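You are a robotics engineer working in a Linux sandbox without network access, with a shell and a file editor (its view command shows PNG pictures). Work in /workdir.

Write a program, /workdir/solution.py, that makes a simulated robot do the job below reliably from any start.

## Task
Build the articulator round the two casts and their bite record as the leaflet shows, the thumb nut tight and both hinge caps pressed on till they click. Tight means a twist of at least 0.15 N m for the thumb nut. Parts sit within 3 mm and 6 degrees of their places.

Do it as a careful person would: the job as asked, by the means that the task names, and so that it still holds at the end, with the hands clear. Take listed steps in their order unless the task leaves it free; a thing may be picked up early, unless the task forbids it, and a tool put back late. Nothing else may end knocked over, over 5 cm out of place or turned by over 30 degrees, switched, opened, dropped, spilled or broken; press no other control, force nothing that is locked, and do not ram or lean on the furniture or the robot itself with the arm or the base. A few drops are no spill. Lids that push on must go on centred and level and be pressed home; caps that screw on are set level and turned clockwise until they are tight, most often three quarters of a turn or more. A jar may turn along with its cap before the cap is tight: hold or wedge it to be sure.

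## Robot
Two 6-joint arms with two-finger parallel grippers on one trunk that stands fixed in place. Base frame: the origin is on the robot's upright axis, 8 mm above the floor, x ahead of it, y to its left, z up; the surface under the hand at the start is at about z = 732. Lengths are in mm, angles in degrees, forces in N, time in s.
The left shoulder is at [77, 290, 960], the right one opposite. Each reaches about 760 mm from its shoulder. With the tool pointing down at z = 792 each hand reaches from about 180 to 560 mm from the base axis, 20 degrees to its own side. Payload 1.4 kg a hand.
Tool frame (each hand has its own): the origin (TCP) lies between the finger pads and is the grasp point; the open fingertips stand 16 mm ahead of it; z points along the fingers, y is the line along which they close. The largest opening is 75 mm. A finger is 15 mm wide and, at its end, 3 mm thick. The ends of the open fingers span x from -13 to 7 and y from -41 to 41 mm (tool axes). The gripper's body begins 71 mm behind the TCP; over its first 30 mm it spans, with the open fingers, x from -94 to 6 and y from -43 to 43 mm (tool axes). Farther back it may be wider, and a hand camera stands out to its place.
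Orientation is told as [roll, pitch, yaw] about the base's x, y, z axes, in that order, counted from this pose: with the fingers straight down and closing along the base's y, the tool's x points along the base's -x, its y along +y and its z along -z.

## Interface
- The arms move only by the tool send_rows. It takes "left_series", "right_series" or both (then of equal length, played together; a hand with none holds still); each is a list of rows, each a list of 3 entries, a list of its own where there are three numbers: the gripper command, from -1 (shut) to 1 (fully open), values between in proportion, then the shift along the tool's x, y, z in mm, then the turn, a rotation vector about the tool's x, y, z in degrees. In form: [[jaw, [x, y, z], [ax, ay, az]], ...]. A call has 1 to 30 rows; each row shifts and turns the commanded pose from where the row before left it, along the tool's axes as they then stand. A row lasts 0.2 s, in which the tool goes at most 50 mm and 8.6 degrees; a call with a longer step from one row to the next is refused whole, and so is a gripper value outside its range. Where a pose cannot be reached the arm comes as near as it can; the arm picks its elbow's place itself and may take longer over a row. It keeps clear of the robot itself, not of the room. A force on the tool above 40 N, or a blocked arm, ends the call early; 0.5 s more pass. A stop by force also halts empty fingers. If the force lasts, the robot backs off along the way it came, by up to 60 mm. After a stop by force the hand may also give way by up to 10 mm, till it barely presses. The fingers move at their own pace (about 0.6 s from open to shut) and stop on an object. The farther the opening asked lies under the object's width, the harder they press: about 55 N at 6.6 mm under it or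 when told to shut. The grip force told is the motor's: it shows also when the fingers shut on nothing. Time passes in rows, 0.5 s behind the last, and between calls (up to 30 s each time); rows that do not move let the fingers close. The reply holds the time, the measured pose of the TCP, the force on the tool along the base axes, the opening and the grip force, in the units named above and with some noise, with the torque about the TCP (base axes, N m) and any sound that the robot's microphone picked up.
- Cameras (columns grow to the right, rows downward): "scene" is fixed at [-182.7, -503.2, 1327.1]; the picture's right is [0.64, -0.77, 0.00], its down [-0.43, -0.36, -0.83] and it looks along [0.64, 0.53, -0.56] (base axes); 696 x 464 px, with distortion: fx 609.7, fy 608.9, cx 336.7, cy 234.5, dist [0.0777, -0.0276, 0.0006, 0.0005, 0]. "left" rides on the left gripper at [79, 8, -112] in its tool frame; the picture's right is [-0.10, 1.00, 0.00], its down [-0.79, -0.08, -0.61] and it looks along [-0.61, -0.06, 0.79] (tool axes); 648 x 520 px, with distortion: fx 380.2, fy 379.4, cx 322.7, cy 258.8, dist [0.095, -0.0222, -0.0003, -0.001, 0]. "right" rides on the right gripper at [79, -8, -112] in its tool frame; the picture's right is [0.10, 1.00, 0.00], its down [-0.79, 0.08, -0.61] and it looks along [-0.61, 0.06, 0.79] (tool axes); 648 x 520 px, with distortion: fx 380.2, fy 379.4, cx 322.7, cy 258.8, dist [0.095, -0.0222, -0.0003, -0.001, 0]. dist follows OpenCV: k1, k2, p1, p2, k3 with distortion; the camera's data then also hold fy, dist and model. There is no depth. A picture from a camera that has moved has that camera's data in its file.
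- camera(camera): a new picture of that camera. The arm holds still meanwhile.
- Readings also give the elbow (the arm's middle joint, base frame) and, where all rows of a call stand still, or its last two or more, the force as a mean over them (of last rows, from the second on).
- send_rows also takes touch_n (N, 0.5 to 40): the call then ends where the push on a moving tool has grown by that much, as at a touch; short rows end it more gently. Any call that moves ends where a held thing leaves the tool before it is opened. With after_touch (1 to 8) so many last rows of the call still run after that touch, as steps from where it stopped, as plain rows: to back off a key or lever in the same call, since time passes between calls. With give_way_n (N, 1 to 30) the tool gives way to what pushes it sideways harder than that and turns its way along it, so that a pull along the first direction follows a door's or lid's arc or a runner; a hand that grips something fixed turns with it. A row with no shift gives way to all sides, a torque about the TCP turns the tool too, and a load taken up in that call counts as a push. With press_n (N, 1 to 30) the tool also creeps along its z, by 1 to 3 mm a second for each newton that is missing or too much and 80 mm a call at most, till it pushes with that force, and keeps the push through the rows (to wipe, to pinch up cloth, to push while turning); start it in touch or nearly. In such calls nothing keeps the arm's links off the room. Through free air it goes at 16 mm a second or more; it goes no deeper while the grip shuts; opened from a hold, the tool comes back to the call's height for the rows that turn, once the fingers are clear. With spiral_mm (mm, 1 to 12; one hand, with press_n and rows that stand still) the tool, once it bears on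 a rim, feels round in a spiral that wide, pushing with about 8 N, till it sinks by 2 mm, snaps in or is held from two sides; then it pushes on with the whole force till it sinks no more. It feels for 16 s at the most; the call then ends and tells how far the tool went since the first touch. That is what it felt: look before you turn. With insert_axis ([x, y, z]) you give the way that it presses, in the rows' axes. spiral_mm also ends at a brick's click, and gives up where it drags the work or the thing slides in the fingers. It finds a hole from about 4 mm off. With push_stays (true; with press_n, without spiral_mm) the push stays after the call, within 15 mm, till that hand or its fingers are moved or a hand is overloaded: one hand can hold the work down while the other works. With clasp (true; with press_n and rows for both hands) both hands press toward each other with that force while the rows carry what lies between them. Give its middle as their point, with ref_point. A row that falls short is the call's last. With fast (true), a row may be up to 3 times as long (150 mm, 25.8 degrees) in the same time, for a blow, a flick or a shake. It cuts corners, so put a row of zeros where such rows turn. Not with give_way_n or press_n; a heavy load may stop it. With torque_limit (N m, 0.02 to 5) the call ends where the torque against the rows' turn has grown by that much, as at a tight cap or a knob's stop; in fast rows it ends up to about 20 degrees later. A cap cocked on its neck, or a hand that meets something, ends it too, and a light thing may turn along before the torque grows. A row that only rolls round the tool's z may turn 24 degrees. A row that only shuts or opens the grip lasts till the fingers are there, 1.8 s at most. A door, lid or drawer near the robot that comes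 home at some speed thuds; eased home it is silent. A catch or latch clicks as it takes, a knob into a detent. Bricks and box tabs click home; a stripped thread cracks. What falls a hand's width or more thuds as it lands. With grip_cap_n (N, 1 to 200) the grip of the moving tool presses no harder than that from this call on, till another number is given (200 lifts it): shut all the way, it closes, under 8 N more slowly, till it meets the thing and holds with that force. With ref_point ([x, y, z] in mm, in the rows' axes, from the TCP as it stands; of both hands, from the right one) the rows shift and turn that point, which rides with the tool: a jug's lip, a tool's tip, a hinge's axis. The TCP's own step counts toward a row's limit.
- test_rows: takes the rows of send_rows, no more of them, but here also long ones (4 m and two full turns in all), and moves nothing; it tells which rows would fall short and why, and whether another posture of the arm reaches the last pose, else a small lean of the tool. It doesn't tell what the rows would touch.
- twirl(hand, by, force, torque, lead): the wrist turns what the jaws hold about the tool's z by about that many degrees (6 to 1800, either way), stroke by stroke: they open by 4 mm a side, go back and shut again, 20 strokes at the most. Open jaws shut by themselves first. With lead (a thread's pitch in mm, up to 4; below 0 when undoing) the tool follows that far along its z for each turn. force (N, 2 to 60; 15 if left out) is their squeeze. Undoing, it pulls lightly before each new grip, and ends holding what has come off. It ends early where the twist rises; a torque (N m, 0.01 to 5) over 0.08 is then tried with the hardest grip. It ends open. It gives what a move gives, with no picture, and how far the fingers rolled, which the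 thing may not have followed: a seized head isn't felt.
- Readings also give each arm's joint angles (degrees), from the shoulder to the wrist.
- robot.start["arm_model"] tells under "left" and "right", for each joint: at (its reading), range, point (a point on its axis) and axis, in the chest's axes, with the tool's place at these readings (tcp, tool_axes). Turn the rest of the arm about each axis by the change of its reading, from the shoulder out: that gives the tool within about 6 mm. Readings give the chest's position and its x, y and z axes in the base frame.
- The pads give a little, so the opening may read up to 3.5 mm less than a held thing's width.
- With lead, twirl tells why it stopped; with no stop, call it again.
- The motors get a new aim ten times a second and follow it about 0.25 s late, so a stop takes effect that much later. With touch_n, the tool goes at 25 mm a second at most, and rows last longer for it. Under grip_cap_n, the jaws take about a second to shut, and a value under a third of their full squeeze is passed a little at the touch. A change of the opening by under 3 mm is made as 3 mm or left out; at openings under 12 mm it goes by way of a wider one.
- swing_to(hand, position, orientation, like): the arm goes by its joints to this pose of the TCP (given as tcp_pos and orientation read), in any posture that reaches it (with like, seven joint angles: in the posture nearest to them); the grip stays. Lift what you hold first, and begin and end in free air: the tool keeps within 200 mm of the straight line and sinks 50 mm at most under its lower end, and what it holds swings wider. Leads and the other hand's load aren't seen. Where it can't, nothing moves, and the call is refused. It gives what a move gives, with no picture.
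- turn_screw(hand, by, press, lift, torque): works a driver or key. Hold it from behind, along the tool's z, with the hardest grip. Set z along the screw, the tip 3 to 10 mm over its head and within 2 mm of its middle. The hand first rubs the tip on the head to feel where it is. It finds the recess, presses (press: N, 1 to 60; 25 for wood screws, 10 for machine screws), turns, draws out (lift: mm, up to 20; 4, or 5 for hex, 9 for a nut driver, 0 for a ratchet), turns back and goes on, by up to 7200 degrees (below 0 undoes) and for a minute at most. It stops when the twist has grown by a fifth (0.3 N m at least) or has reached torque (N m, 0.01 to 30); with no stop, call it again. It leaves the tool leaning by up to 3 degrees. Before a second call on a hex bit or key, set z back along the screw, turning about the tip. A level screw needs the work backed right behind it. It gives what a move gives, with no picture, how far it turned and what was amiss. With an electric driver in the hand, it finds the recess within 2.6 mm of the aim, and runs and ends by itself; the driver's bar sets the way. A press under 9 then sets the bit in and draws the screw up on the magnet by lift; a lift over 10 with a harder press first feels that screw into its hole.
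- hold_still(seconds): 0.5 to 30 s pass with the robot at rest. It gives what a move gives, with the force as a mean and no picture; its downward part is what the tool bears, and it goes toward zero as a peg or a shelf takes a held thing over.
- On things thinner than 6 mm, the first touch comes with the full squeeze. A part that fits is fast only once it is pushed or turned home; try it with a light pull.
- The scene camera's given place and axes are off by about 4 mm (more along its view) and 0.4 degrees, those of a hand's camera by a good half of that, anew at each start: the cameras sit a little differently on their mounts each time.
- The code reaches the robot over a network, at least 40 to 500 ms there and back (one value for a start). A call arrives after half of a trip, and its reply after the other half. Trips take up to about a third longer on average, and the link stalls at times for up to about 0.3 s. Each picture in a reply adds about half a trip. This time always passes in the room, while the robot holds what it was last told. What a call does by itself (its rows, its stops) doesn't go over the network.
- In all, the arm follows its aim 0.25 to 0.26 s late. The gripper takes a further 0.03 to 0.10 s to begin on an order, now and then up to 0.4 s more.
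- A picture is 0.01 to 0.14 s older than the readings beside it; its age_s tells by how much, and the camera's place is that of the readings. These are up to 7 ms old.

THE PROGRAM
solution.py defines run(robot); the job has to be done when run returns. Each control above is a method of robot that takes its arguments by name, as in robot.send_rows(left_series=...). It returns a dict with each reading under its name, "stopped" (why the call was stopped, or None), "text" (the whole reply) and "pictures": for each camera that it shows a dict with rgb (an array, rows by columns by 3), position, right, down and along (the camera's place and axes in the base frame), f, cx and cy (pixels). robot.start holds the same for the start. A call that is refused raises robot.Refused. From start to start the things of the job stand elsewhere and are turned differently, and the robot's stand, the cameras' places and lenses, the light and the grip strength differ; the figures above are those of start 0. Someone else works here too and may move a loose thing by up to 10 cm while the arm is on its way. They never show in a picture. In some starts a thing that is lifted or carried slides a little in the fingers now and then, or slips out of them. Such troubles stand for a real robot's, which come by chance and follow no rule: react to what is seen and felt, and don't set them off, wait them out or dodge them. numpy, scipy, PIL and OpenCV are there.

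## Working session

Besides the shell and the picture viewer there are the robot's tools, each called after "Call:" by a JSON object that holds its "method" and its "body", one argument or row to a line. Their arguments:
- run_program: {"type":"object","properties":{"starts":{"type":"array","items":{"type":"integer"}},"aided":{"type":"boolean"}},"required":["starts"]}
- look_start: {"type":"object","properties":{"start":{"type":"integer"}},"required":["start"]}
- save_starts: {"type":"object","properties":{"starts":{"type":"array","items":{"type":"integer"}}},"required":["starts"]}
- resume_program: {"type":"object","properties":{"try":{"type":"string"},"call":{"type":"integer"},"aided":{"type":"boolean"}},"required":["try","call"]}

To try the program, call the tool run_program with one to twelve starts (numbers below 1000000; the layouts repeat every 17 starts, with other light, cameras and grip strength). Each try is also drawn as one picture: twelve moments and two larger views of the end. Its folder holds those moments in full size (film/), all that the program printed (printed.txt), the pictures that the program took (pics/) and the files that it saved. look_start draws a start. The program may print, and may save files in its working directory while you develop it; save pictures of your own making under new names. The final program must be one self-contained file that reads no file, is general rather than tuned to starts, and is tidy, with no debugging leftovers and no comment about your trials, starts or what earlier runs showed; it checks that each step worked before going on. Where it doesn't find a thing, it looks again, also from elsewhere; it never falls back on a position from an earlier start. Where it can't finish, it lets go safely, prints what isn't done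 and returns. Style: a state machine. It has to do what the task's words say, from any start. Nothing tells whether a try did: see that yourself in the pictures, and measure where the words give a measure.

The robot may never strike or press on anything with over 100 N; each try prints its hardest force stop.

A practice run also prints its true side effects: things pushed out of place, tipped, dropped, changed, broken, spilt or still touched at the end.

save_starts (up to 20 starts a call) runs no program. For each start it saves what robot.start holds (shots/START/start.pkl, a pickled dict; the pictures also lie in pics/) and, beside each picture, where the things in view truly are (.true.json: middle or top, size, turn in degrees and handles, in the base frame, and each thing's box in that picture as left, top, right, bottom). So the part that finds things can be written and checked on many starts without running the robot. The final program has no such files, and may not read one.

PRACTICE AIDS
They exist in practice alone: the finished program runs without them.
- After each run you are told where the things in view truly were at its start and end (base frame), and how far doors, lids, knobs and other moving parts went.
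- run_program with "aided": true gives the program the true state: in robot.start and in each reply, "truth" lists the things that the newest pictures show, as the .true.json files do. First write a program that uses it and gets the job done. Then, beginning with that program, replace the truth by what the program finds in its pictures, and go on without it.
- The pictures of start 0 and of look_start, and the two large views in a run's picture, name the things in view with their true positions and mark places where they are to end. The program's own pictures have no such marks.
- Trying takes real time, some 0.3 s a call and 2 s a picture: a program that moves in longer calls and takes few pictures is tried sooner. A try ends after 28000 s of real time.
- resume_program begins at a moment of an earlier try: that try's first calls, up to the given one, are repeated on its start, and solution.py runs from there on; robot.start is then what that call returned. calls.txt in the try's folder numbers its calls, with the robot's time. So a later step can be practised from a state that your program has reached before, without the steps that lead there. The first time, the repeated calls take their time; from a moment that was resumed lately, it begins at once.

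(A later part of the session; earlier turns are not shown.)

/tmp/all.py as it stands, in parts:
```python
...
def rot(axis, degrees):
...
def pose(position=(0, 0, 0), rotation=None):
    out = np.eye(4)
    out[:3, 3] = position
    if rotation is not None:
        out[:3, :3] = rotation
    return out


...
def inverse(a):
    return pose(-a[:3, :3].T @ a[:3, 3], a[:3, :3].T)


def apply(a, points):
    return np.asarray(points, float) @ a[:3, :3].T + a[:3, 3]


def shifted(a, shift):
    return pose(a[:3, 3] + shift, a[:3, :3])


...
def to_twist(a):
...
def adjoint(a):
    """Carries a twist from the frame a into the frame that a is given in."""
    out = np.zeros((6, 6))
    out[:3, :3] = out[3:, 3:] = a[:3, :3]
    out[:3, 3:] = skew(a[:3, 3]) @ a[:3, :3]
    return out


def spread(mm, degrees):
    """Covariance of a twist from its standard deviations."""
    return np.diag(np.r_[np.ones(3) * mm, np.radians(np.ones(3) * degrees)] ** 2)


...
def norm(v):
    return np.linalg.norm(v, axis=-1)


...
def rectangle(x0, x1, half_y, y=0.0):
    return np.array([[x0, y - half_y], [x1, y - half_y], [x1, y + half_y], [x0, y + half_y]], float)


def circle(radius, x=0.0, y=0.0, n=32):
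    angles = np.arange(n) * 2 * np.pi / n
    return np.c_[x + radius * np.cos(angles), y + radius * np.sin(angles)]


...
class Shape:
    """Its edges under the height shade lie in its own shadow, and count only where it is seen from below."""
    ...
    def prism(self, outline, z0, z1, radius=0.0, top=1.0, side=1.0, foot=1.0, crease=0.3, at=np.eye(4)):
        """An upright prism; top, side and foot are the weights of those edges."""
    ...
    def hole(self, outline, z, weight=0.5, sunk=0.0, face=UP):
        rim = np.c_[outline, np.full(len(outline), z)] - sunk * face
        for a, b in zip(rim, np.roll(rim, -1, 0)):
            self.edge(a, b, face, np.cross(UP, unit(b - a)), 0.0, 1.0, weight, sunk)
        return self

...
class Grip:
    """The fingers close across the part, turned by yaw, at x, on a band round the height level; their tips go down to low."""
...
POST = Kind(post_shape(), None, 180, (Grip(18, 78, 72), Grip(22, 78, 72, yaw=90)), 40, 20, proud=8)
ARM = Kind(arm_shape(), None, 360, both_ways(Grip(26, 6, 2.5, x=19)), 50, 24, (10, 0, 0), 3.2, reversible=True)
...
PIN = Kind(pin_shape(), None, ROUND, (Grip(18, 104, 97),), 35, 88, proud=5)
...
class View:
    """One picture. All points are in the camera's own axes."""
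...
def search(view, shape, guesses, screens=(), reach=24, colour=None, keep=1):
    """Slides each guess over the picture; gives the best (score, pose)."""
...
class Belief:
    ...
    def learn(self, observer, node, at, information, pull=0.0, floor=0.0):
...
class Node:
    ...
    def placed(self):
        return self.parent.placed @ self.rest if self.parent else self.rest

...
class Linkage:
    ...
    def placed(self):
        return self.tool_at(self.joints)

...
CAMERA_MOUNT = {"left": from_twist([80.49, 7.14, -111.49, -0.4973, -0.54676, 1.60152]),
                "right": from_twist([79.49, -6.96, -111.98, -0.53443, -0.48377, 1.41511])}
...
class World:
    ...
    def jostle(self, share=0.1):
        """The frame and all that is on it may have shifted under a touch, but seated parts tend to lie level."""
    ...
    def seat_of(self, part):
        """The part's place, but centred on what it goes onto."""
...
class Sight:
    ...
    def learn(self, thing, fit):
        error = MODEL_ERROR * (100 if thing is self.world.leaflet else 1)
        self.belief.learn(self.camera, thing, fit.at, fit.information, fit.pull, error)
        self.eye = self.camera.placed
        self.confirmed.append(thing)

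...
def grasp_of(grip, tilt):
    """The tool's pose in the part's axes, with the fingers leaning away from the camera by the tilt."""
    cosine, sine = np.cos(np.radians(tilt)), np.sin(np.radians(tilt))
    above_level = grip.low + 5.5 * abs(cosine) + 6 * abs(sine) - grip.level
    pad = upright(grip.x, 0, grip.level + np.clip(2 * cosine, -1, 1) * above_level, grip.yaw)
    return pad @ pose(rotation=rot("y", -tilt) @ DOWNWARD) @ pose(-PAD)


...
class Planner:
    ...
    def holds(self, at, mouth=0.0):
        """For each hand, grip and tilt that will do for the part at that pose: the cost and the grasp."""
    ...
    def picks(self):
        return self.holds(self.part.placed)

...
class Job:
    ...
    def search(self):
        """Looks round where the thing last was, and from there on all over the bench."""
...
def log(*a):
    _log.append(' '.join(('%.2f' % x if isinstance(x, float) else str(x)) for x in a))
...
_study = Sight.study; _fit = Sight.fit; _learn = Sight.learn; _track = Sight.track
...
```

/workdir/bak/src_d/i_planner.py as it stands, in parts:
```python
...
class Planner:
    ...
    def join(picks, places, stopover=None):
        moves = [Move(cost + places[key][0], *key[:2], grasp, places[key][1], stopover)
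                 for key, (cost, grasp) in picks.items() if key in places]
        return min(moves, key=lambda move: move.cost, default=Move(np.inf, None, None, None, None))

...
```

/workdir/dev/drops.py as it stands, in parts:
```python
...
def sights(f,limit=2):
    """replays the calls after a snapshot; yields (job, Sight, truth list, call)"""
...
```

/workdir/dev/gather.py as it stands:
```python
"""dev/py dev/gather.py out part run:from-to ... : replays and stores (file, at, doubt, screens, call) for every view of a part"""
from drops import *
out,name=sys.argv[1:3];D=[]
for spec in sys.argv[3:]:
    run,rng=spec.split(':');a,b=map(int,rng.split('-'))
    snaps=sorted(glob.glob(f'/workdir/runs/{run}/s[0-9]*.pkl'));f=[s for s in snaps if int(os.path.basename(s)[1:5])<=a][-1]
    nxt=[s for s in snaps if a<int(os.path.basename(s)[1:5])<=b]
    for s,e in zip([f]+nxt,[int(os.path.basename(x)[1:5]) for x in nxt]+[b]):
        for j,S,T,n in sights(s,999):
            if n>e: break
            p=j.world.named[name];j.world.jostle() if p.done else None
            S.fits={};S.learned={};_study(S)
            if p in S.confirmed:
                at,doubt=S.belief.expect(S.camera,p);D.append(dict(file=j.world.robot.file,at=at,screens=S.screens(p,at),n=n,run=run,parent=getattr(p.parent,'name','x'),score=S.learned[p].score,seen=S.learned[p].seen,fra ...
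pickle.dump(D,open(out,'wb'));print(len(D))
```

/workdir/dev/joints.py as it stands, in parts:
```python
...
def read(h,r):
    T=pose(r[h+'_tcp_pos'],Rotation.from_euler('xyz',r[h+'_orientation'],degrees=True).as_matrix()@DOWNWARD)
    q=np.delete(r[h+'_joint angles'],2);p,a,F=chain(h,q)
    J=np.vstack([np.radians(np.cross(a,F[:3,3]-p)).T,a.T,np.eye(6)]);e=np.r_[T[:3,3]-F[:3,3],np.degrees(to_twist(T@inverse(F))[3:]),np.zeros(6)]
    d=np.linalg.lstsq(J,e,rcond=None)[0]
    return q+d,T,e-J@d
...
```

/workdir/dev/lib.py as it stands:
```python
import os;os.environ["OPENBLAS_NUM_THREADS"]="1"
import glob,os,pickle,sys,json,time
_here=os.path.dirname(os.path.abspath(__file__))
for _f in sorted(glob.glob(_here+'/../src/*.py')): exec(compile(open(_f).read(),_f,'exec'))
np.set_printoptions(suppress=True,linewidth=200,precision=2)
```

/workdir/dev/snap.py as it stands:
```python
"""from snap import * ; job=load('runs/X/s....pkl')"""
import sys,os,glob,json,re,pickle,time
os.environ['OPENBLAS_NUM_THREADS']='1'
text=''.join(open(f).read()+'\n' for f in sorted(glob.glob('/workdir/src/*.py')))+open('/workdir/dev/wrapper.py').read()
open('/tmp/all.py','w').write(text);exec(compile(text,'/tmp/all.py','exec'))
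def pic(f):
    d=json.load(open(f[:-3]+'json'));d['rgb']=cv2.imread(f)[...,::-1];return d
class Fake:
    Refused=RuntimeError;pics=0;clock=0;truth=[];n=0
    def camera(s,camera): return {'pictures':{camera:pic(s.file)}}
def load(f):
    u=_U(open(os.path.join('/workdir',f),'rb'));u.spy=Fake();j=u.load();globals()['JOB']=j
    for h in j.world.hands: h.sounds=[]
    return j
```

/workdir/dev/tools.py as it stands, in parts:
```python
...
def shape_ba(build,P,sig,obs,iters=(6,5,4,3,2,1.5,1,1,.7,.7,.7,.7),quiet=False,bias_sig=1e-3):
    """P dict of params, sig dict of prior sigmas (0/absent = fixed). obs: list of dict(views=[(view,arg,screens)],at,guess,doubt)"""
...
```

View /tmp/m1.png

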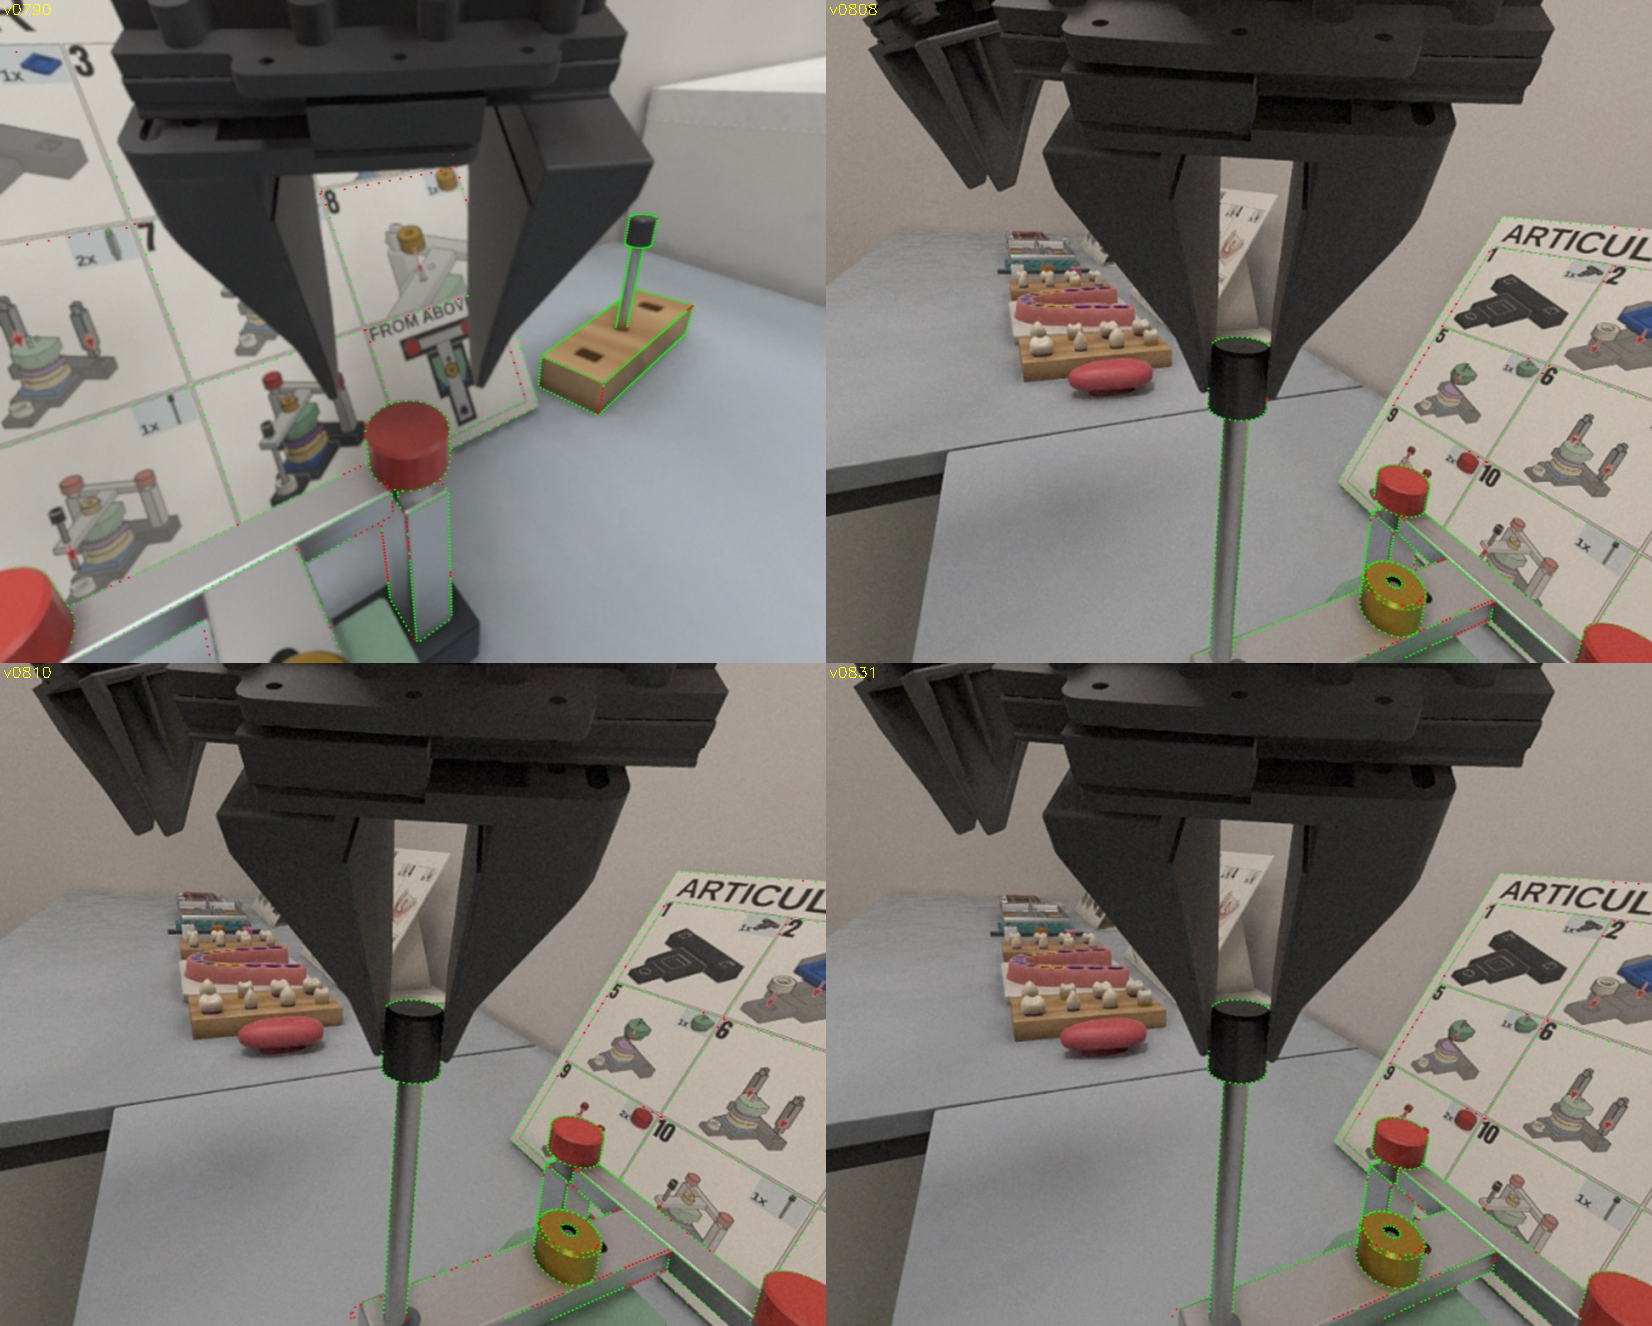

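```bash
cd /workdir && cat > /tmp/t1.py <<'EOF'
from snap import *
for r in (33,34,35,37,38,40,41,43,44,46):
    run=f'runs/031_start{r}';L=open(run+'/log.txt').read()
    n=int(re.search(r'APPROACH incisal pin #(\d+)',L).group(1));j=load(f'{run}/s{n:04d}_choose.pkl');w=j.world;p=w.named['incisal pin']
    P=Planner(w,p);H=P.holds(w.seat_of(p),p.kind.mouth)
    print(r,w.seat_of(p)[:2,3].round(),' '.join('%s%d:%.1f+%.1f'%(k[0].name[0],k[2],c,P.picks.get(k,[99])[0]) for k,(c,g) in H.items()))
for kind in (PIN,POST):
  for t in (0,12,24,36,44,49,54):
    c=apply(inverse(CAMERA_MOUNT['left'])@inverse(grasp_of(kind.grips[0],t)),kind.lead);print(t,(c/c[2]).round(2),end=' ')
  print()
EOF
dev/py /tmp/t1.py; (dev/py dev/gather.py /tmp/armA.pkl arm 031_start44:363-440 031_start44:676-832 031_start44:1673-1719 031_start35:341-440 031_start35:703-884 031_start38:355-440 031_start38:672-893 > /tmp/gA.txt 2>&1 &) ; dev/py dev/gather.py /tmp/armB.pkl arm 031_start41:324-400 031_start41:645-893 031_start46:320-400 031_start46:630-863 031_start40:384-470 031_start40:761-936; sleep 20; cat /tmp/gA.txt
```

```text
python3.13: can't open file '/workdir/dev/dev/gather.py': [Errno 2] No such file or directoryTraceback (most recent call last):
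  File "/tmp/t1.py", line 3, in <module>
    run=f'runs/031_start{r}';L=open(run+'/log.txt').read()
                               ~~~~^^^^^^^^^^^^^^^^
FileNotFoundError: [Errno 2] No such file or directory: 'runs/031_start33/log.txt'
python3.13: can't open file '/workdir/dev/dev/gather.py': [Errno 2] No such file or directory
```

```bash
cd /workdir && cat dev/py; sed -i "s#run=f'runs/#run=f'/workdir/runs/#" /tmp/t1.py; dev/py /tmp/t1.py; (dev/py gather.py /tmp/armA.pkl arm 031_start44:363-440 031_start44:676-832 031_start44:1673-1719 031_start35:341-440 031_start35:703-884 031_start38:355-440 031_start38:672-893 > /tmp/gA.txt 2>&1 &) ; dev/py gather.py /tmp/armB.pkl arm 031_start41:324-400 031_start41:645-893 031_start46:320-400 031_start46:630-863 031_start40:384-470 031_start40:761-936; sleep 20; cat /tmp/gA.txt
```

```text
#!/bin/bash
cd /workdir/dev; PYTHONPATH=/workdir/dev:$PYTHONPATH exec python3 "$@"
33 [470.  94.] l-54:5.1+99.0 r-54:8.5+99.0 l-46:4.2+99.0 l-41:3.7+99.0 l-36:3.3+99.0 l-24:2.6+99.0 l24:0.4+99.0 l36:0.5+99.0 r36:2.3+3.7 l44:0.8+99.0 r44:0.8+0.8 l49:1.0+99.0 r49:0.9+0.9 l54:1.2+99.0 r54:1.1+1.1
34 [339. 106.] l-54:5.0+99.0 r-54:8.6+4.2 l-46:4.0+99.0 r-46:4.4+3.3 l-41:3.5+99.0 r-41:3.7+2.8 l-36:3.1+99.0 r-36:3.3+2.4 l-24:2.4+99.0 r-24:3.2+1.7 l-12:2.0+99.0 l0:2.5+99.0 l12:0.8+99.0 l24:0.9+99.0 r24:1.0+0.2 l36:0.5+99.0 r36:0.5+0.5 l44:0.9+99.0 r44:0.8+0.8 l49:1.7+99.0 r49:1.0+1.0 l54:2.7+99.0 r54:1.2+1.2
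35 [404.  49.] l-54:5.1+99.0 r-54:4.9+4.2 l-46:4.2+99.0 r-46:4.0+3.0 l-41:3.7+99.0 r-41:3.5+2.5 l-36:3.3+99.0 r-36:3.1+2.2 l-24:2.5+99.0 r-24:3.3+1.5 l-12:2.1+99.0 r-12:4.0+1.6 l12:0.8+99.0 l24:0.4+99.0 r24:0.4+0.3 l36:0.5+99.0 r36:0.5+0.5 l44:0.8+99.0 r44:0.8+0.8 l49:1.0+99.0 r49:1.0+1.0 l54:1.2+99.0 r54:1.2+1.2
37 [456.  47.] l-54:5.2+99.0 r-54:5.4+4.1 l-46:4.3+99.0 r-46:4.7+3.2 l-41:3.8+99.0 r-41:4.7+2.8 l-36:3.3+99.0 r-36:5.5+2.4 l-24:2.6+99.0 l24:0.2+99.0 l36:0.5+99.0 r36:0.5+0.5 l44:0.8+99.0 r44:0.8+0.8 l49:1.0+2.1 r49:1.0+1.0 l54:1.2+1.1 r54:1.2+1.2
38 [394. 105.] l-54:5.0+99.0 r-54:5.9+4.2 l-46:4.1+99.0 r-46:4.8+3.3 l-41:3.6+99.0 r-41:4.4+2.9 l-36:3.2+99.0 r-36:4.0+2.5 l-24:2.5+99.0 r-24:4.3+1.7 l-12:2.2+99.0 l12:0.8+99.0 l24:0.9+99.0 r24:2.3+0.2 l36:0.5+99.0 r36:0.5+0.5 l44:0.8+99.0 r44:0.8+0.8 l49:1.0+99.0 r49:1.0+0.9 l54:1.5+99.0 r54:1.2+1.1
40 [358.   0.] l-54:5.3+99.0 r-54:5.5+4.1 l-46:4.0+99.0 r-46:3.9+2.9 l-41:3.6+99.0 r-41:3.4+2.5 l-36:3.2+99.0 r-36:3.0+2.1 l-24:2.4+99.0 r-24:2.4+1.4 l-12:2.2+99.0 r-12:2.2+1.1 l12:0.8+99.0 r12:0.8+0.1 l24:0.3+99.0 r24:0.4+0.2 l36:0.5+99.0 r36:0.5+0.5 l44:0.8+99.0 r44:0.8+0.7 l49:1.0+99.0 r49:0.9+0.9 l54:1.2+99.0 r54:1.1+1.1
41 [392.  57.] l-54:4.7+99.0 r-54:5.1+4.2 l-46:3.9+99.0 r-46:4.2+3.3 l-41:3.4+99.0 r-41:3.7+2.8 l-36:3.0+99.0 r-36:3.3+2.5 l-24:2.3+99.0 r-24:3.7+2.2 l-12:2.3+99.0 l12:0.8+99.0 l24:0.7+99.0 r24:1.0+0.3 l36:0.6+99.0 r36:0.5+0.5 l44:0.8+99.0 r44:0.8+0.8 l49:1.0+99.0 r49:1.0+1.0 l54:1.2+99.0 r54:1.2+1.2
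43 [331.  85.] l-54:4.9+99.0 l-46:3.4+99.0 r-46:4.4+2.9 l-41:3.0+99.0 r-41:3.7+2.4 l-36:2.7+99.0 r-36:3.2+2.1 l-24:2.0+99.0 r-24:2.8+1.4 l-12:1.5+99.0 l0:0.9+99.0 l12:0.8+99.0 l24:0.6+99.0 r24:0.3+0.2 l36:0.5+99.0 r36:0.5+0.5 l44:1.4+99.0 r44:0.8+0.8 l49:2.3+6.0 r49:1.0+1.0 l54:3.1+1.6 r54:1.2+1.2
44 [390. 134.] l-54:4.8+99.0 r-54:6.4+7.4 l-46:3.8+99.0 l-41:3.3+99.0 l-36:2.9+99.0 l-24:2.2+99.0 l-12:1.9+99.0 l0:2.2+99.0 l12:0.8+99.0 l24:0.9+99.0 l36:0.5+99.0 r36:0.6+0.7 l44:0.8+99.0 r44:0.8+0.7 l49:1.3+99.0 r49:1.0+0.9 l54:2.1+99.0 r54:1.2+1.1
46 [375. 161.] l-54:4.3+99.0 r-54:7.2+4.2 l-46:3.5+99.0 r-46:8.2+3.3 l-41:3.1+99.0 l-36:2.8+99.0 l-24:2.2+99.0 l-12:1.9+99.0 l0:1.9+99.0 l12:0.8+99.0 l24:0.9+99.0 l36:0.5+99.0 r36:0.8+0.5 l44:1.1+99.0 r44:0.8+0.8 l49:1.7+99.0 r49:1.0+1.0 l54:2.8+99.0 r54:1.2+1.2
0 [ 0.   -0.32  1.  ] 12 [-0.01 -0.42  1.  ] 24 [-0.02 -0.52  1.  ] 36 [-0.03 -0.63  1.  ] 44 [-0.04 -0.71  1.  ] 49 [-0.05 -0.76  1.  ] 54 [-0.05 -0.81  1.  ] 
0 [ 0.   -0.28  1.  ] 12 [-0.01 -0.36  1.  ] 24 [-0.01 -0.44  1.  ] 36 [-0.02 -0.52  1.  ] 44 [-0.03 -0.57  1.  ] 49 [-0.04 -0.6   1.  ] 54 [-0.04 -0.63  1.  ] 
Traceback (most recent call last):
  File "/workdir/dev/gather.py", line 12, in <module>
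    S.fits={};S.learned={};_study(S)
                           ^^^^^^
NameError: name '_study' is not defined. Did you mean: 'study'?Traceback (most recent call last):
  File "/workdir/dev/gather.py", line 12, in <module>
    S.fits={};S.learned={};_study(S)
                           ^^^^^^
NameError: name '_study' is not defined. Did you mean: 'study'?
```

```bash
cd /workdir && sed -i 's/;_study(S)/;snap._study(S)/; s/^from drops import \*/from drops import *\nimport snap/' dev/gather.py; (dev/py gather.py /tmp/armA.pkl arm 031_start44:363-440 031_start44:676-832 031_start44:1673-1719 031_start35:341-440 031_start35:703-884 031_start38:355-440 031_start38:672-893 > /tmp/gA.txt 2>&1 &) ; dev/py gather.py /tmp/armB.pkl arm 031_start41:324-400 031_start41:645-893 031_start46:320-400 031_start46:630-863 031_start40:384-470 031_start40:761-936; sleep 20; cat /tmp/gA.txt
cat > /tmp/t2.py <<'EOF'
import re,glob,collections
T=collections.defaultdict(list)
for f in sorted(glob.glob('/workdir/runs/03[01]_*/log.txt')):
    L=open(f).read()
    for m in re.finditer(r'\nINSERT ([a-z ]+) #(\d+)(.*?)(?=\n[A-Z])',L,re.S):
        t=re.findall(r'(left|right) Grip.* tilt (-?\d+) cost',L[:m.start()])[-1]
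        pecks=len(re.findall(r'push [\d.]+ h [-\d.]+\n(?:   #.*\n)*  look',m.group(3)))
        T[m.group(1)].append('%s%s:%d'%(t[0][0],t[1],pecks))
for k,v in T.items(): print(k,' '.join(v))
EOF
python3 /tmp/t2.py
```

```text
129
129
incisal table l24:1 l12:2 l0:1 l0:1 l0:1 l0:1 l0:1 l0:1 l12:1 l0:1 l0:1 l12:1 l44:1 l0:1 l0:1 l0:1 l0:1 l0:1
mounting plate l0:1 l24:1 l12:2 l12:1 l12:1 l0:1 l0:1 l12:1 l24:1 l0:1 l12:1 l24:1 l0:1 l12:1 l12:1 l-12:1 l0:1 l0:1
lower cast l0:1 l24:1 l12:1 l12:1 l12:1 l0:1 l12:1 l12:1 l24:1 r24:1 l12:1 l24:1 l12:1 l0:1 l12:1 r24:1 l0:1 l0:1 l12:1
bite record l0:1 l24:1 l0:1 l12:1 l12:1 l0:2 l0:1 l12:1 l24:1 l0:1 l12:2 l36:3 l12:1 l0:1 r12:1 l0:1 l0:1 l0:2 l0:1
upper cast l12:1 l24:1 l24:1 l12:1 l24:1 l0:1 l24:1 l12:1 l24:1 l0:1 l12:1 l24:2 l12:1 l24:1 l24:1 l12:1 l0:1 l12:1 l0:1
left post r36:1 r44:1 l24:1 r36:1 r44:1 r36:1 l36:1 l36:4 r36:1 l24:1 r44:1 r49:1 l36:1 r24:1 l24:1 r36:1 l36:1 l44:1 r36:1 l24:1 r36:1 r44:1 r24:1 l12:1 r44:1 l24:1 r24:1 l12:1
right post r24:1 r49:1 r24:1 r36:1 r36:1 r44:1 r36:1 r36:1 r49:1 r24:1 r36:1 r36:1 r36:1 r36:1 r36:1 r24:1 r44:1 r44:1
arm r12:2 r49:1 r24:1 r0:1 l24:1 r36:1 r0:1 l36:1 l24:1 r0:1 l36:1 l49:1 l24:1 l44:1 r-12:1 r44:1 l24:1 r12:1 r36:1 l12:1 l44:1 l24:1
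thumb nut r24:1 r49:1 l24:1 l-12:1 r49:1 l0:1 l24:1 l12:1 r49:1 l12:1 r24:1 l24:1 r36:1 r12:1 l12:1 r24:1 l0:1 l12:1
left cap r36:1 r12:1 l36:1 r36:1 r44:1 r44:1 r49:1 l12:1 l44:1 r44:1 r12:1 l36:1 l36:1 l24:1 l36:1 r49:1 r36:1 r44:1 l36:1 l12:1 l12:1
right cap r24:1 r36:1 r36:1 r44:1 l12:1 l24:1 l24:1 r36:1 r49:1 l44:1 l36:2 r49:1 l44:1 r44:1 r36:1 r49:1 r24:1 l24:1 l49:1
incisal pin r24:1 r24:1 r24:1 r24:1 r36:1 r36:1 r24:1 r54:1 r54:1 r36:3 r24:1 r36:1 r36:1 r24:1 r36:1 r24:1 r36:10 r36:10 r36:1 r44:10 r44:10 r36:2
```

```bash
cd /workdir && cat > dev/refit_arm.py <<'EOF'
from tools import *
import json
D=pickle.load(open('/tmp/armA.pkl','rb'))+pickle.load(open('/tmp/armB.pkl','rb'))
def pic(f):
    d=json.load(open(f[:-3]+'json'));d['rgb']=cv2.imread(f)[...,::-1];return d
def arm(P,_=None):
    s=Shape().prism(rectangle(P['fx'],P['bx']+1,P['w']),P['z0'],P['z1'],P['r'],foot=.5,crease=P.get('cr',.5)).prism(rectangle(P['bx'],P['ex'],P['by']),P['bz0'],P['bz1'],P['br'],foot=.5,crease=P.get('cr',.5))
    for a,b in((45,P['ay']),(-P['ay'],-45)): s.prism(circle(P['ar'],n=16),a,b,0,top=.3,side=.3,foot=.3,crease=0,at=pose((P['ax'],0,P['az']),rot('x',-90)))
    for k in '123': s.hole(circle(P['r'+k],P['h'+k],0,16),P['z1'],1.5)
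    return s
P0=dict(fx=-75,bx=59.2,ex=75,w=13,z0=.6,z1=12,r=1.6,br=1.6,by=45,bz0=0,bz1=12,ay=67,ar=3.8,ax=67,az=6,r1=3.85,r2=3.85,r3=4.5,h1=29,h2=10,h3=-61.7)
if __name__=='__main__':
    obs=[];last=None
    for d in D:
        if d['seen']>.4 and norm(d['at'][:3,3])<330 and (last is None or norm(d['at'][:3,3]-last[:3,3])>25):
            last=d['at'];obs.append(dict(views=[(View(pic(d['file'])),None,d['screens'])],at=d['at'],guess=d['at'],doubt=spread(.7,.5),d=d))
    print(len(obs))
    for cr in (1e-4,.5):
        for o in obs: o['at']=o['guess']
        P=shape_ba(arm,{**{k:v+.0123 for k,v in P0.items()},'cr':cr},{'*':1.5,'cr':0,'h2':.05,'z1':.05},obs,iters=(2,1.5,1,1,.7,.7,.7))
        pickle.dump(P,open('/tmp/armP%d.pkl'%(cr*10),'wb'))
        print('   mean offset',np.mean([to_twist(inverse(o['guess'])@o['at']) for o in obs],0)*[1,1,1,57,57,57])
EOF
time dev/py refit_arm.py
```

```text
71
fx=-74.94(0.09), bx=59.48(0.11), ex=74.90(0.16), w=12.85(0.02), z0=0.35(0.07), z1=12.01(0.05), r=1.18(0.08), br=0.03(0.19), by=44.93(0.07), bz0=0.11(0.10), bz1=11.51(0.08), ay=66.53(0.09), ar=3.64(0.05), ax=67.15(0.16), az=5.90(0.10), r1=3.75(0.03), r2=3.89(0.04), r3=4.45(0.02), h1=29.15(0.08), h2=9.99(0.05), h3=-61.16(0.08) bias 0.00(0.00) | med miss 0.23 inl 0.89 n 71
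   mean offset [-0.05  0.12  0.   -0.1   0.   -0.07]
fx=-74.90(0.08), bx=59.55(0.10), ex=74.35(0.14), w=12.90(0.02), z0=0.40(0.07), z1=12.00(0.05), r=1.27(0.07), br=-0.55(0.18), by=44.75(0.06), bz0=0.42(0.10), bz1=11.70(0.07), ay=66.52(0.09), ar=3.63(0.05), ax=67.15(0.17), az=5.99(0.10), r1=3.73(0.03), r2=3.89(0.04), r3=4.46(0.02), h1=29.15(0.08), h2=9.99(0.05), h3=-61.34(0.08) bias -0.00(0.00) | med miss 0.28 inl 0.88 n 71
   mean offset [-0.05  0.06 -0.02 -0.04  0.01 -0.03]
real	0m28.939s
user	0m28.024s
sys	0m0.187s
```

```bash
cd /workdir && cat > dev/arm_eval.py <<'EOF'
"""replays from the first cap on; prints the arm's estimate against the nut's"""
from drops import *
import snap
crease,tie=float(sys.argv[1]),float(sys.argv[2])
def arm_shape():
    shape = Shape().prism(rectangle(-75, 60, 12.9), 0.4, 12, 1.25, foot=0.5, crease=crease)
    shape.prism(rectangle(59.5, 74.8, 45), 0.2, 11.9, 0.8, foot=0.5, crease=crease)
    for ends in ((45, 66.5), (-66.5, -45)):
        shape.prism(circle(3.65, n=16), *ends, top=0.3, side=0.3, foot=0.3, crease=0, at=pose((67, 0, 6), rot("x", -90)))
    for radius, x in ((3.8, 29), (3.8, 10), (4.5, -61.25)):
        shape.hole(circle(radius, x, n=16), 12, 1.5)
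    return shape
if crease>=0: object.__setattr__(ARM,'shape',arm_shape())
ALL=[]
for r in (44,33,35,41,46):
    run=f'/workdir/runs/031_start{r}';n0=int(re.search(r'APPROACH left cap #(\d+)',open(run+'/log.txt').read()).group(1));X=[];last=None
    for j,S,T,n in sights(f'{run}/s{n0:04d}_choose.pkl',999):
        w=j.world
        if 900<n<1673 and r==44: continue
        a=w.named['arm'];w.things=[t for t in w.things if t.done or t is w.frame]
        w.jostle(.25)
        if tie:
            for p,b,pt in ((a,w.named['thumb nut'],(10,0,12)),):
                rel=inverse(b.placed)@p.placed;rel=shifted(rel,-apply(rel,pt)*[1,1,0]);A=adjoint(pose(-np.array(pt)))[:2]
                w.belief.learn(b,p,rel,A.T@A/tie**2)
        S.fits={};S.learned={};snap._study(S)
        if a in S.confirmed: X.append((inverse(w.frame.placed)[:3,:3]@(apply(a.placed,(10,0,12))-w.named['thumb nut'].placed[:3,3])))
    X=np.array(X);ALL+=list(X);print(r,' '.join('%.1f'%x for x in X[:,0]))
print(sys.argv[1:],np.mean(ALL,0),np.std(ALL,0))
EOF
(dev/py arm_eval.py -1 0 > /tmp/e1.txt; dev/py arm_eval.py 0.15 0 >>/tmp/e1.txt;  dev/py arm_eval.py 0.15 0.7 >>/tmp/e1.txt) & dev/py arm_eval.py 0.5 0; dev/py arm_eval.py 0 0;dev/py arm_eval.py 0.5 0.7; wait; cat /tmp/e1.txt
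```

```text
44 0.3 0.1 0.0 0.1 0.1 -0.0 1.2 1.6 1.1 0.9 1.0 1.0 0.9 1.1 1.4 1.6 0.8 0.1 -0.1 -0.2 -0.1 -0.1 -1.4 -1.0 -0.6 -0.4 -0.9 -1.0 -1.4 -2.5 -2.8 -3.6 -3.4 -3.3 -3.3 -3.0 -2.2 -1.6 -1.0 -0.6
33 0.6 0.5 0.6 0.6 0.6 0.6 0.9 0.9 1.2 1.2 1.1 1.0 1.7 -0.0 -1.8 -0.4 -0.3 0.0 0.6 1.0 0.6 0.4 -0.1 -0.1 0.9 0.9 0.9 1.0 1.0 0.5 0.8 0.5 0.4 0.7 0.4 -0.2 -0.0 -0.1 -0.1 -0.2 0.1 1.1 0.5 0.9 0.5 0.5 0.8
35 0.7 0.4 0.3 0.6 0.6 0.7 0.7 0.9 0.8 0.8 0.8 1.0 0.8 0.5 0.4 0.3 0.3 0.8 0.3 0.5 0.0
41 -1.4 -0.5 -0.7 -0.5 -0.6 -0.6 -1.2 -0.3 -0.2 -0.0 -0.7 -0.5 -0.1 -0.9 -1.3 -2.1 -2.0 -0.6 -0.4 -0.6 -0.3 -0.1 -0.4 -0.9 -1.7 -2.8 -3.1 -3.3 -3.4 -3.4 -3.6 -3.8 -0.2 -0.5 -0.6 -0.2
46 -0.1 -0.1 -0.3 -0.1 -0.1 -0.2 -1.3 -2.6 -2.7 -2.5 -0.6 -2.6 -3.1 -3.3 -3.7 -3.0 -1.4 -1.1 -1.2 -0.9 -0.9 -1.2 -1.4 -1.9 -2.1 -2.5 -3.0 -2.9 -2.9 -2.6 -1.0 -1.1 -1.0 -0.9
['0.5', '0'] [-0.48  0.2   0.31] [1.36 0.76 0.32]
44 -0.0 -0.1 -0.1 -0.1 -0.1 -0.2 -4.6 -4.5 -2.5 -2.3 -2.3 -2.2 -2.3 -2.6 -3.0 -3.2 -2.4 -2.4 -0.3 -0.1 -0.0 -0.1 -1.4 -1.1 -0.5 -0.4 -0.7 -0.9 -0.9 -1.1 -2.4 -2.7 -3.3 -3.2 -3.2 -2.3 -0.8 -1.3 -0.9 -0.5
33 0.7 0.6 0.6 0.6 0.6 0.6 1.0 0.8 1.0 1.0 1.0 1.1 1.8 2.0 2.1 0.4 -0.1 0.3 0.7 1.0 0.8 0.4 0.2 0.9 1.0 0.9 0.9 1.0 1.0 0.7 0.9 0.7 0.6 0.8 0.4 -0.2 -0.0 1.1 1.1 1.0 1.0 1.2 0.5 0.9 0.7 0.6 0.8
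35 0.6 0.5 0.4 0.6 0.6 0.6 0.6 0.7 0.7 0.7 0.7 0.9 0.8 0.5 0.4 0.3 0.3 0.2 0.2 0.5 0.1
41 -1.4 -1.3 -1.6 -1.8 -2.0 -2.1 -1.8 -0.3 -0.1 0.1 0.1 -0.2 0.1 -0.7 -1.1 -0.4 0.1 -0.3 -0.3 -0.5 -0.2 -0.2 -0.3 -0.4 0.3 0.3 0.3 0.3 0.2 0.2 0.3 0.2 -0.0 -0.3 -0.4 -0.2
46 -0.4 -0.5 -0.5 -0.4 -0.4 -0.4 -1.5 -2.3 -1.5 -2.1 -2.3 -3.0 -3.3 -2.7 -2.7 -1.8 -1.2 -1.1 -1.0 -0.9 -0.9 -0.7 -0.2 -0.5 -1.1 -1.5 -1.7 -2.0 -1.9 -1.1 -1.2 -1.0 -0.8
['0', '0'] [-0.42  0.24  0.25] [1.27 0.7  0.33]
44 0.2 0.0 0.0 0.0 0.0 -0.0 0.1 0.1 0.5 0.6 0.7 0.6 0.5 0.3 0.1 0.1 -0.8 -0.2 -0.1 -0.2 -0.1 -0.1 -0.7 -0.4 -0.4 -0.1 -0.1 -0.2 -0.2 -0.4 -0.6 -0.7 -0.5 0.1 0.1 0.1 -0.2 -0.0 -0.3 -0.4
33 0.5 0.5 0.6 0.6 0.6 0.6 0.3 0.3 0.2 0.1 0.1 0.1 0.3 0.2 -0.5 -0.2 -0.1 0.0 0.4 0.8 0.3 0.2 0.2 0.8 0.8 0.7 0.7 0.7 0.7 0.3 0.7 0.2 0.1 0.4 0.2 -0.1 0.1 0.1 -0.0 -0.1 -0.1 -0.0 -0.3 0.8 0.4 0.2 0.5
35 0.6 0.5 0.4 0.6 0.6 0.3 0.2 0.1 0.2 0.5 0.4 0.6 0.5 0.3 0.2 0.0 0.1 -0.1 0.0 0.4 0.1
41 -0.1 -0.9 -0.5 -0.4 -0.4 -0.5 -0.7 -0.3 -0.2 -0.0 -0.1 -0.3 -0.1 -0.3 -0.2 0.3 0.3 0.1 0.1 -0.0 -0.0 -0.1 -0.3 -0.6 0.1 0.1 0.0 0.0 -0.1 0.0 0.0 -0.0 -0.1 -0.3 -0.2 -0.0
46 -0.1 -0.2 -0.3 -0.1 -0.1 -0.2 -0.5 -2.2 -0.7 -1.1 -0.1 0.2 0.2 0.1 -0.3 -0.0 -0.6 -0.4 -0.4 -0.6 -0.5 -0.2 -0.2 -0.3 -0.8 -0.6 -0.4 -0.3 -0.3 -0.5 -0.0 -0.4 -0.6
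['0.5', '0.7'] [-0.    0.07  0.21] [0.42 0.47 0.23]
44 0.5 0.2 0.1 -0.0 -0.1 -0.2 1.3 1.2 1.2 0.8 1.0 0.9 1.1 1.3 1.3 1.8 -1.5 -0.3 0.0 0.0 -0.0 0.0 -1.6 -1.3 -0.6 -0.3 0.0 -0.8 -1.9 -2.3 -2.5 -3.2 -3.1 -2.9 -2.9 -2.9 -2.4 -1.8 -1.2 -0.6
33 0.6 0.3 0.3 0.4 0.4 0.4 0.5 0.5 0.8 0.8 0.8 0.6 -0.4 -0.8 -2.0 -0.5 -0.7 -0.3 0.6 0.9 0.5 0.0 0.2 0.8 0.9 0.8 0.9 0.9 0.9 0.5 0.7 1.0 0.2 0.7 0.3 0.1 0.6 0.6 1.0 0.9 0.9 1.1 0.7 0.8 0.2 0.2 0.7
35 0.6 0.2 0.1 0.4 0.5 0.2 0.1 0.5 0.2 0.4 0.6 1.2 1.0 0.5 0.4 0.3 0.2 0.7 0.2 0.5 -0.2
41 -1.3 -0.7 -0.8 -0.8 -0.8 -0.9 -1.4 -0.4 -0.2 0.0 -0.3 -0.5 -0.2 -1.0 -1.4 -2.1 -2.0 -0.9 -0.7 -1.0 -0.3 -0.1 -0.7 -1.1 -2.4 -2.7 -2.8 -3.0 -3.2 -3.2 -3.3 -3.4 -3.0 -3.5 -3.3 -1.0
46 -0.1 -0.0 -0.2 -0.0 -0.0 -0.1 -1.3 -2.4 -2.1 -2.2 -3.0 -3.6 -3.7 -3.2 -3.5 -2.9 -1.7 -1.3 -1.4 -0.9 -1.1 -1.4 -1.7 -1.7 -2.3 -2.7 -3.0 -3.0 -3.2 -2.8 -1.2 -1.3 -1.2 -0.9
['-1', '0'] [-0.61  0.13  0.41] [1.38 0.79 0.33]
44 0.1 -0.0 -0.1 -0.1 -0.0 -0.1 1.1 0.4 0.3 0.3 0.3 0.4 0.3 0.9 1.3 1.6 -1.1 -0.3 -0.0 -0.1 -0.1 -0.1 -1.5 -1.1 -0.6 -0.4 -0.8 -0.9 -1.0 -2.4 -2.5 -2.7 -3.3 -3.2 -3.2 -2.5 -0.8 -1.4 -0.9 -0.5
33 0.7 0.6 0.6 0.6 0.6 0.6 1.0 0.8 1.1 1.1 1.0 1.1 1.5 -0.1 -1.0 -0.2 -0.4 0.1 0.6 1.0 0.8 0.4 0.2 0.9 1.0 0.9 0.9 0.9 1.0 0.7 0.9 0.7 0.5 0.8 0.4 -0.2 -0.0 -0.1 -0.1 -0.2 0.1 1.1 0.4 0.9 0.7 0.6 0.8
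35 0.6 0.5 0.4 0.6 0.6 0.7 0.6 0.8 0.7 0.8 0.8 0.9 0.8 0.5 0.4 0.2 0.3 0.1 0.2 0.5 0.1
41 -1.3 -1.1 -0.3 -0.1 -0.2 -0.2 -0.0 -0.2 -0.1 0.1 -0.0 -0.2 0.1 -0.7 -1.2 -1.6 -1.9 -0.6 -0.4 -0.6 -0.3 -0.2 -0.4 -0.6 0.3 0.4 0.3 0.3 0.2 0.2 0.3 0.2 -0.0 -0.3 -0.5 -0.2
46 -0.3 -0.4 -0.5 -0.4 -0.3 -0.3 -1.6 -2.7 -2.9 -2.6 -0.7 -2.2 -2.8 -2.9 -3.1 -2.3 -1.2 -1.1 -1.0 -0.9 -0.9 -1.0 -0.2 -0.5 -1.1 -1.5 -1.8 -1.9 -1.9 -1.1 -1.2 -1.0 -0.8
['0.15', '0'] [-0.24  0.24  0.3 ] [1.06 0.72 0.32]
44 0.0 -0.0 -0.0 -0.1 0.0 -0.1 0.1 0.2 0.3 0.4 0.6 0.5 0.4 0.3 0.2 0.1 -0.4 -0.2 -0.1 -0.2 -0.1 -0.2 -0.8 -0.5 -0.4 -0.2 -0.3 -0.4 -0.3 -0.3 -0.4 -0.6 -0.0 0.1 0.1 -0.0 -0.2 -0.4 -0.3 -0.4
33 0.6 0.5 0.6 0.6 0.6 0.6 0.3 0.2 0.2 0.1 0.1 0.1 0.3 -0.3 -0.3 -0.2 -0.1 0.1 0.4 0.7 0.3 0.2 0.2 0.7 0.8 0.7 0.7 0.7 0.7 0.3 0.7 0.3 0.1 0.5 0.2 -0.1 0.1 0.0 0.0 -0.0 0.2 0.9 0.3 0.8 0.3 0.2 0.5
35 0.6 0.5 0.4 0.6 0.6 0.2 0.1 0.0 0.1 0.4 0.4 0.6 0.4 0.2 0.2 -0.0 0.1 -0.1 0.1 0.4 0.1
41 -0.1 -0.7 -0.1 -0.0 -0.0 -0.1 -0.5 -0.2 -0.2 0.0 0.0 -0.3 -0.1 -0.3 -0.2 0.1 0.2 0.1 0.1 -0.0 -0.0 -0.2 -0.2 -0.3 0.2 0.2 0.2 0.1 0.0 0.1 0.1 0.1 -0.1 -0.3 -0.2 -0.0
46 -0.3 -0.4 -0.4 -0.4 -0.3 -0.3 -0.7 -2.4 -0.8 -1.3 -0.2 -0.6 -0.3 -1.0 -0.2 0.3 -0.5 -0.4 -0.3 -0.6 -0.5 -0.2 -0.1 -0.3 -0.7 -0.6 -0.5 -0.4 -0.3 -0.5 -0.4 -0.3 -0.6
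['0.15', '0.7'] [-0.01  0.12  0.23] [0.42 0.42 0.22]
```

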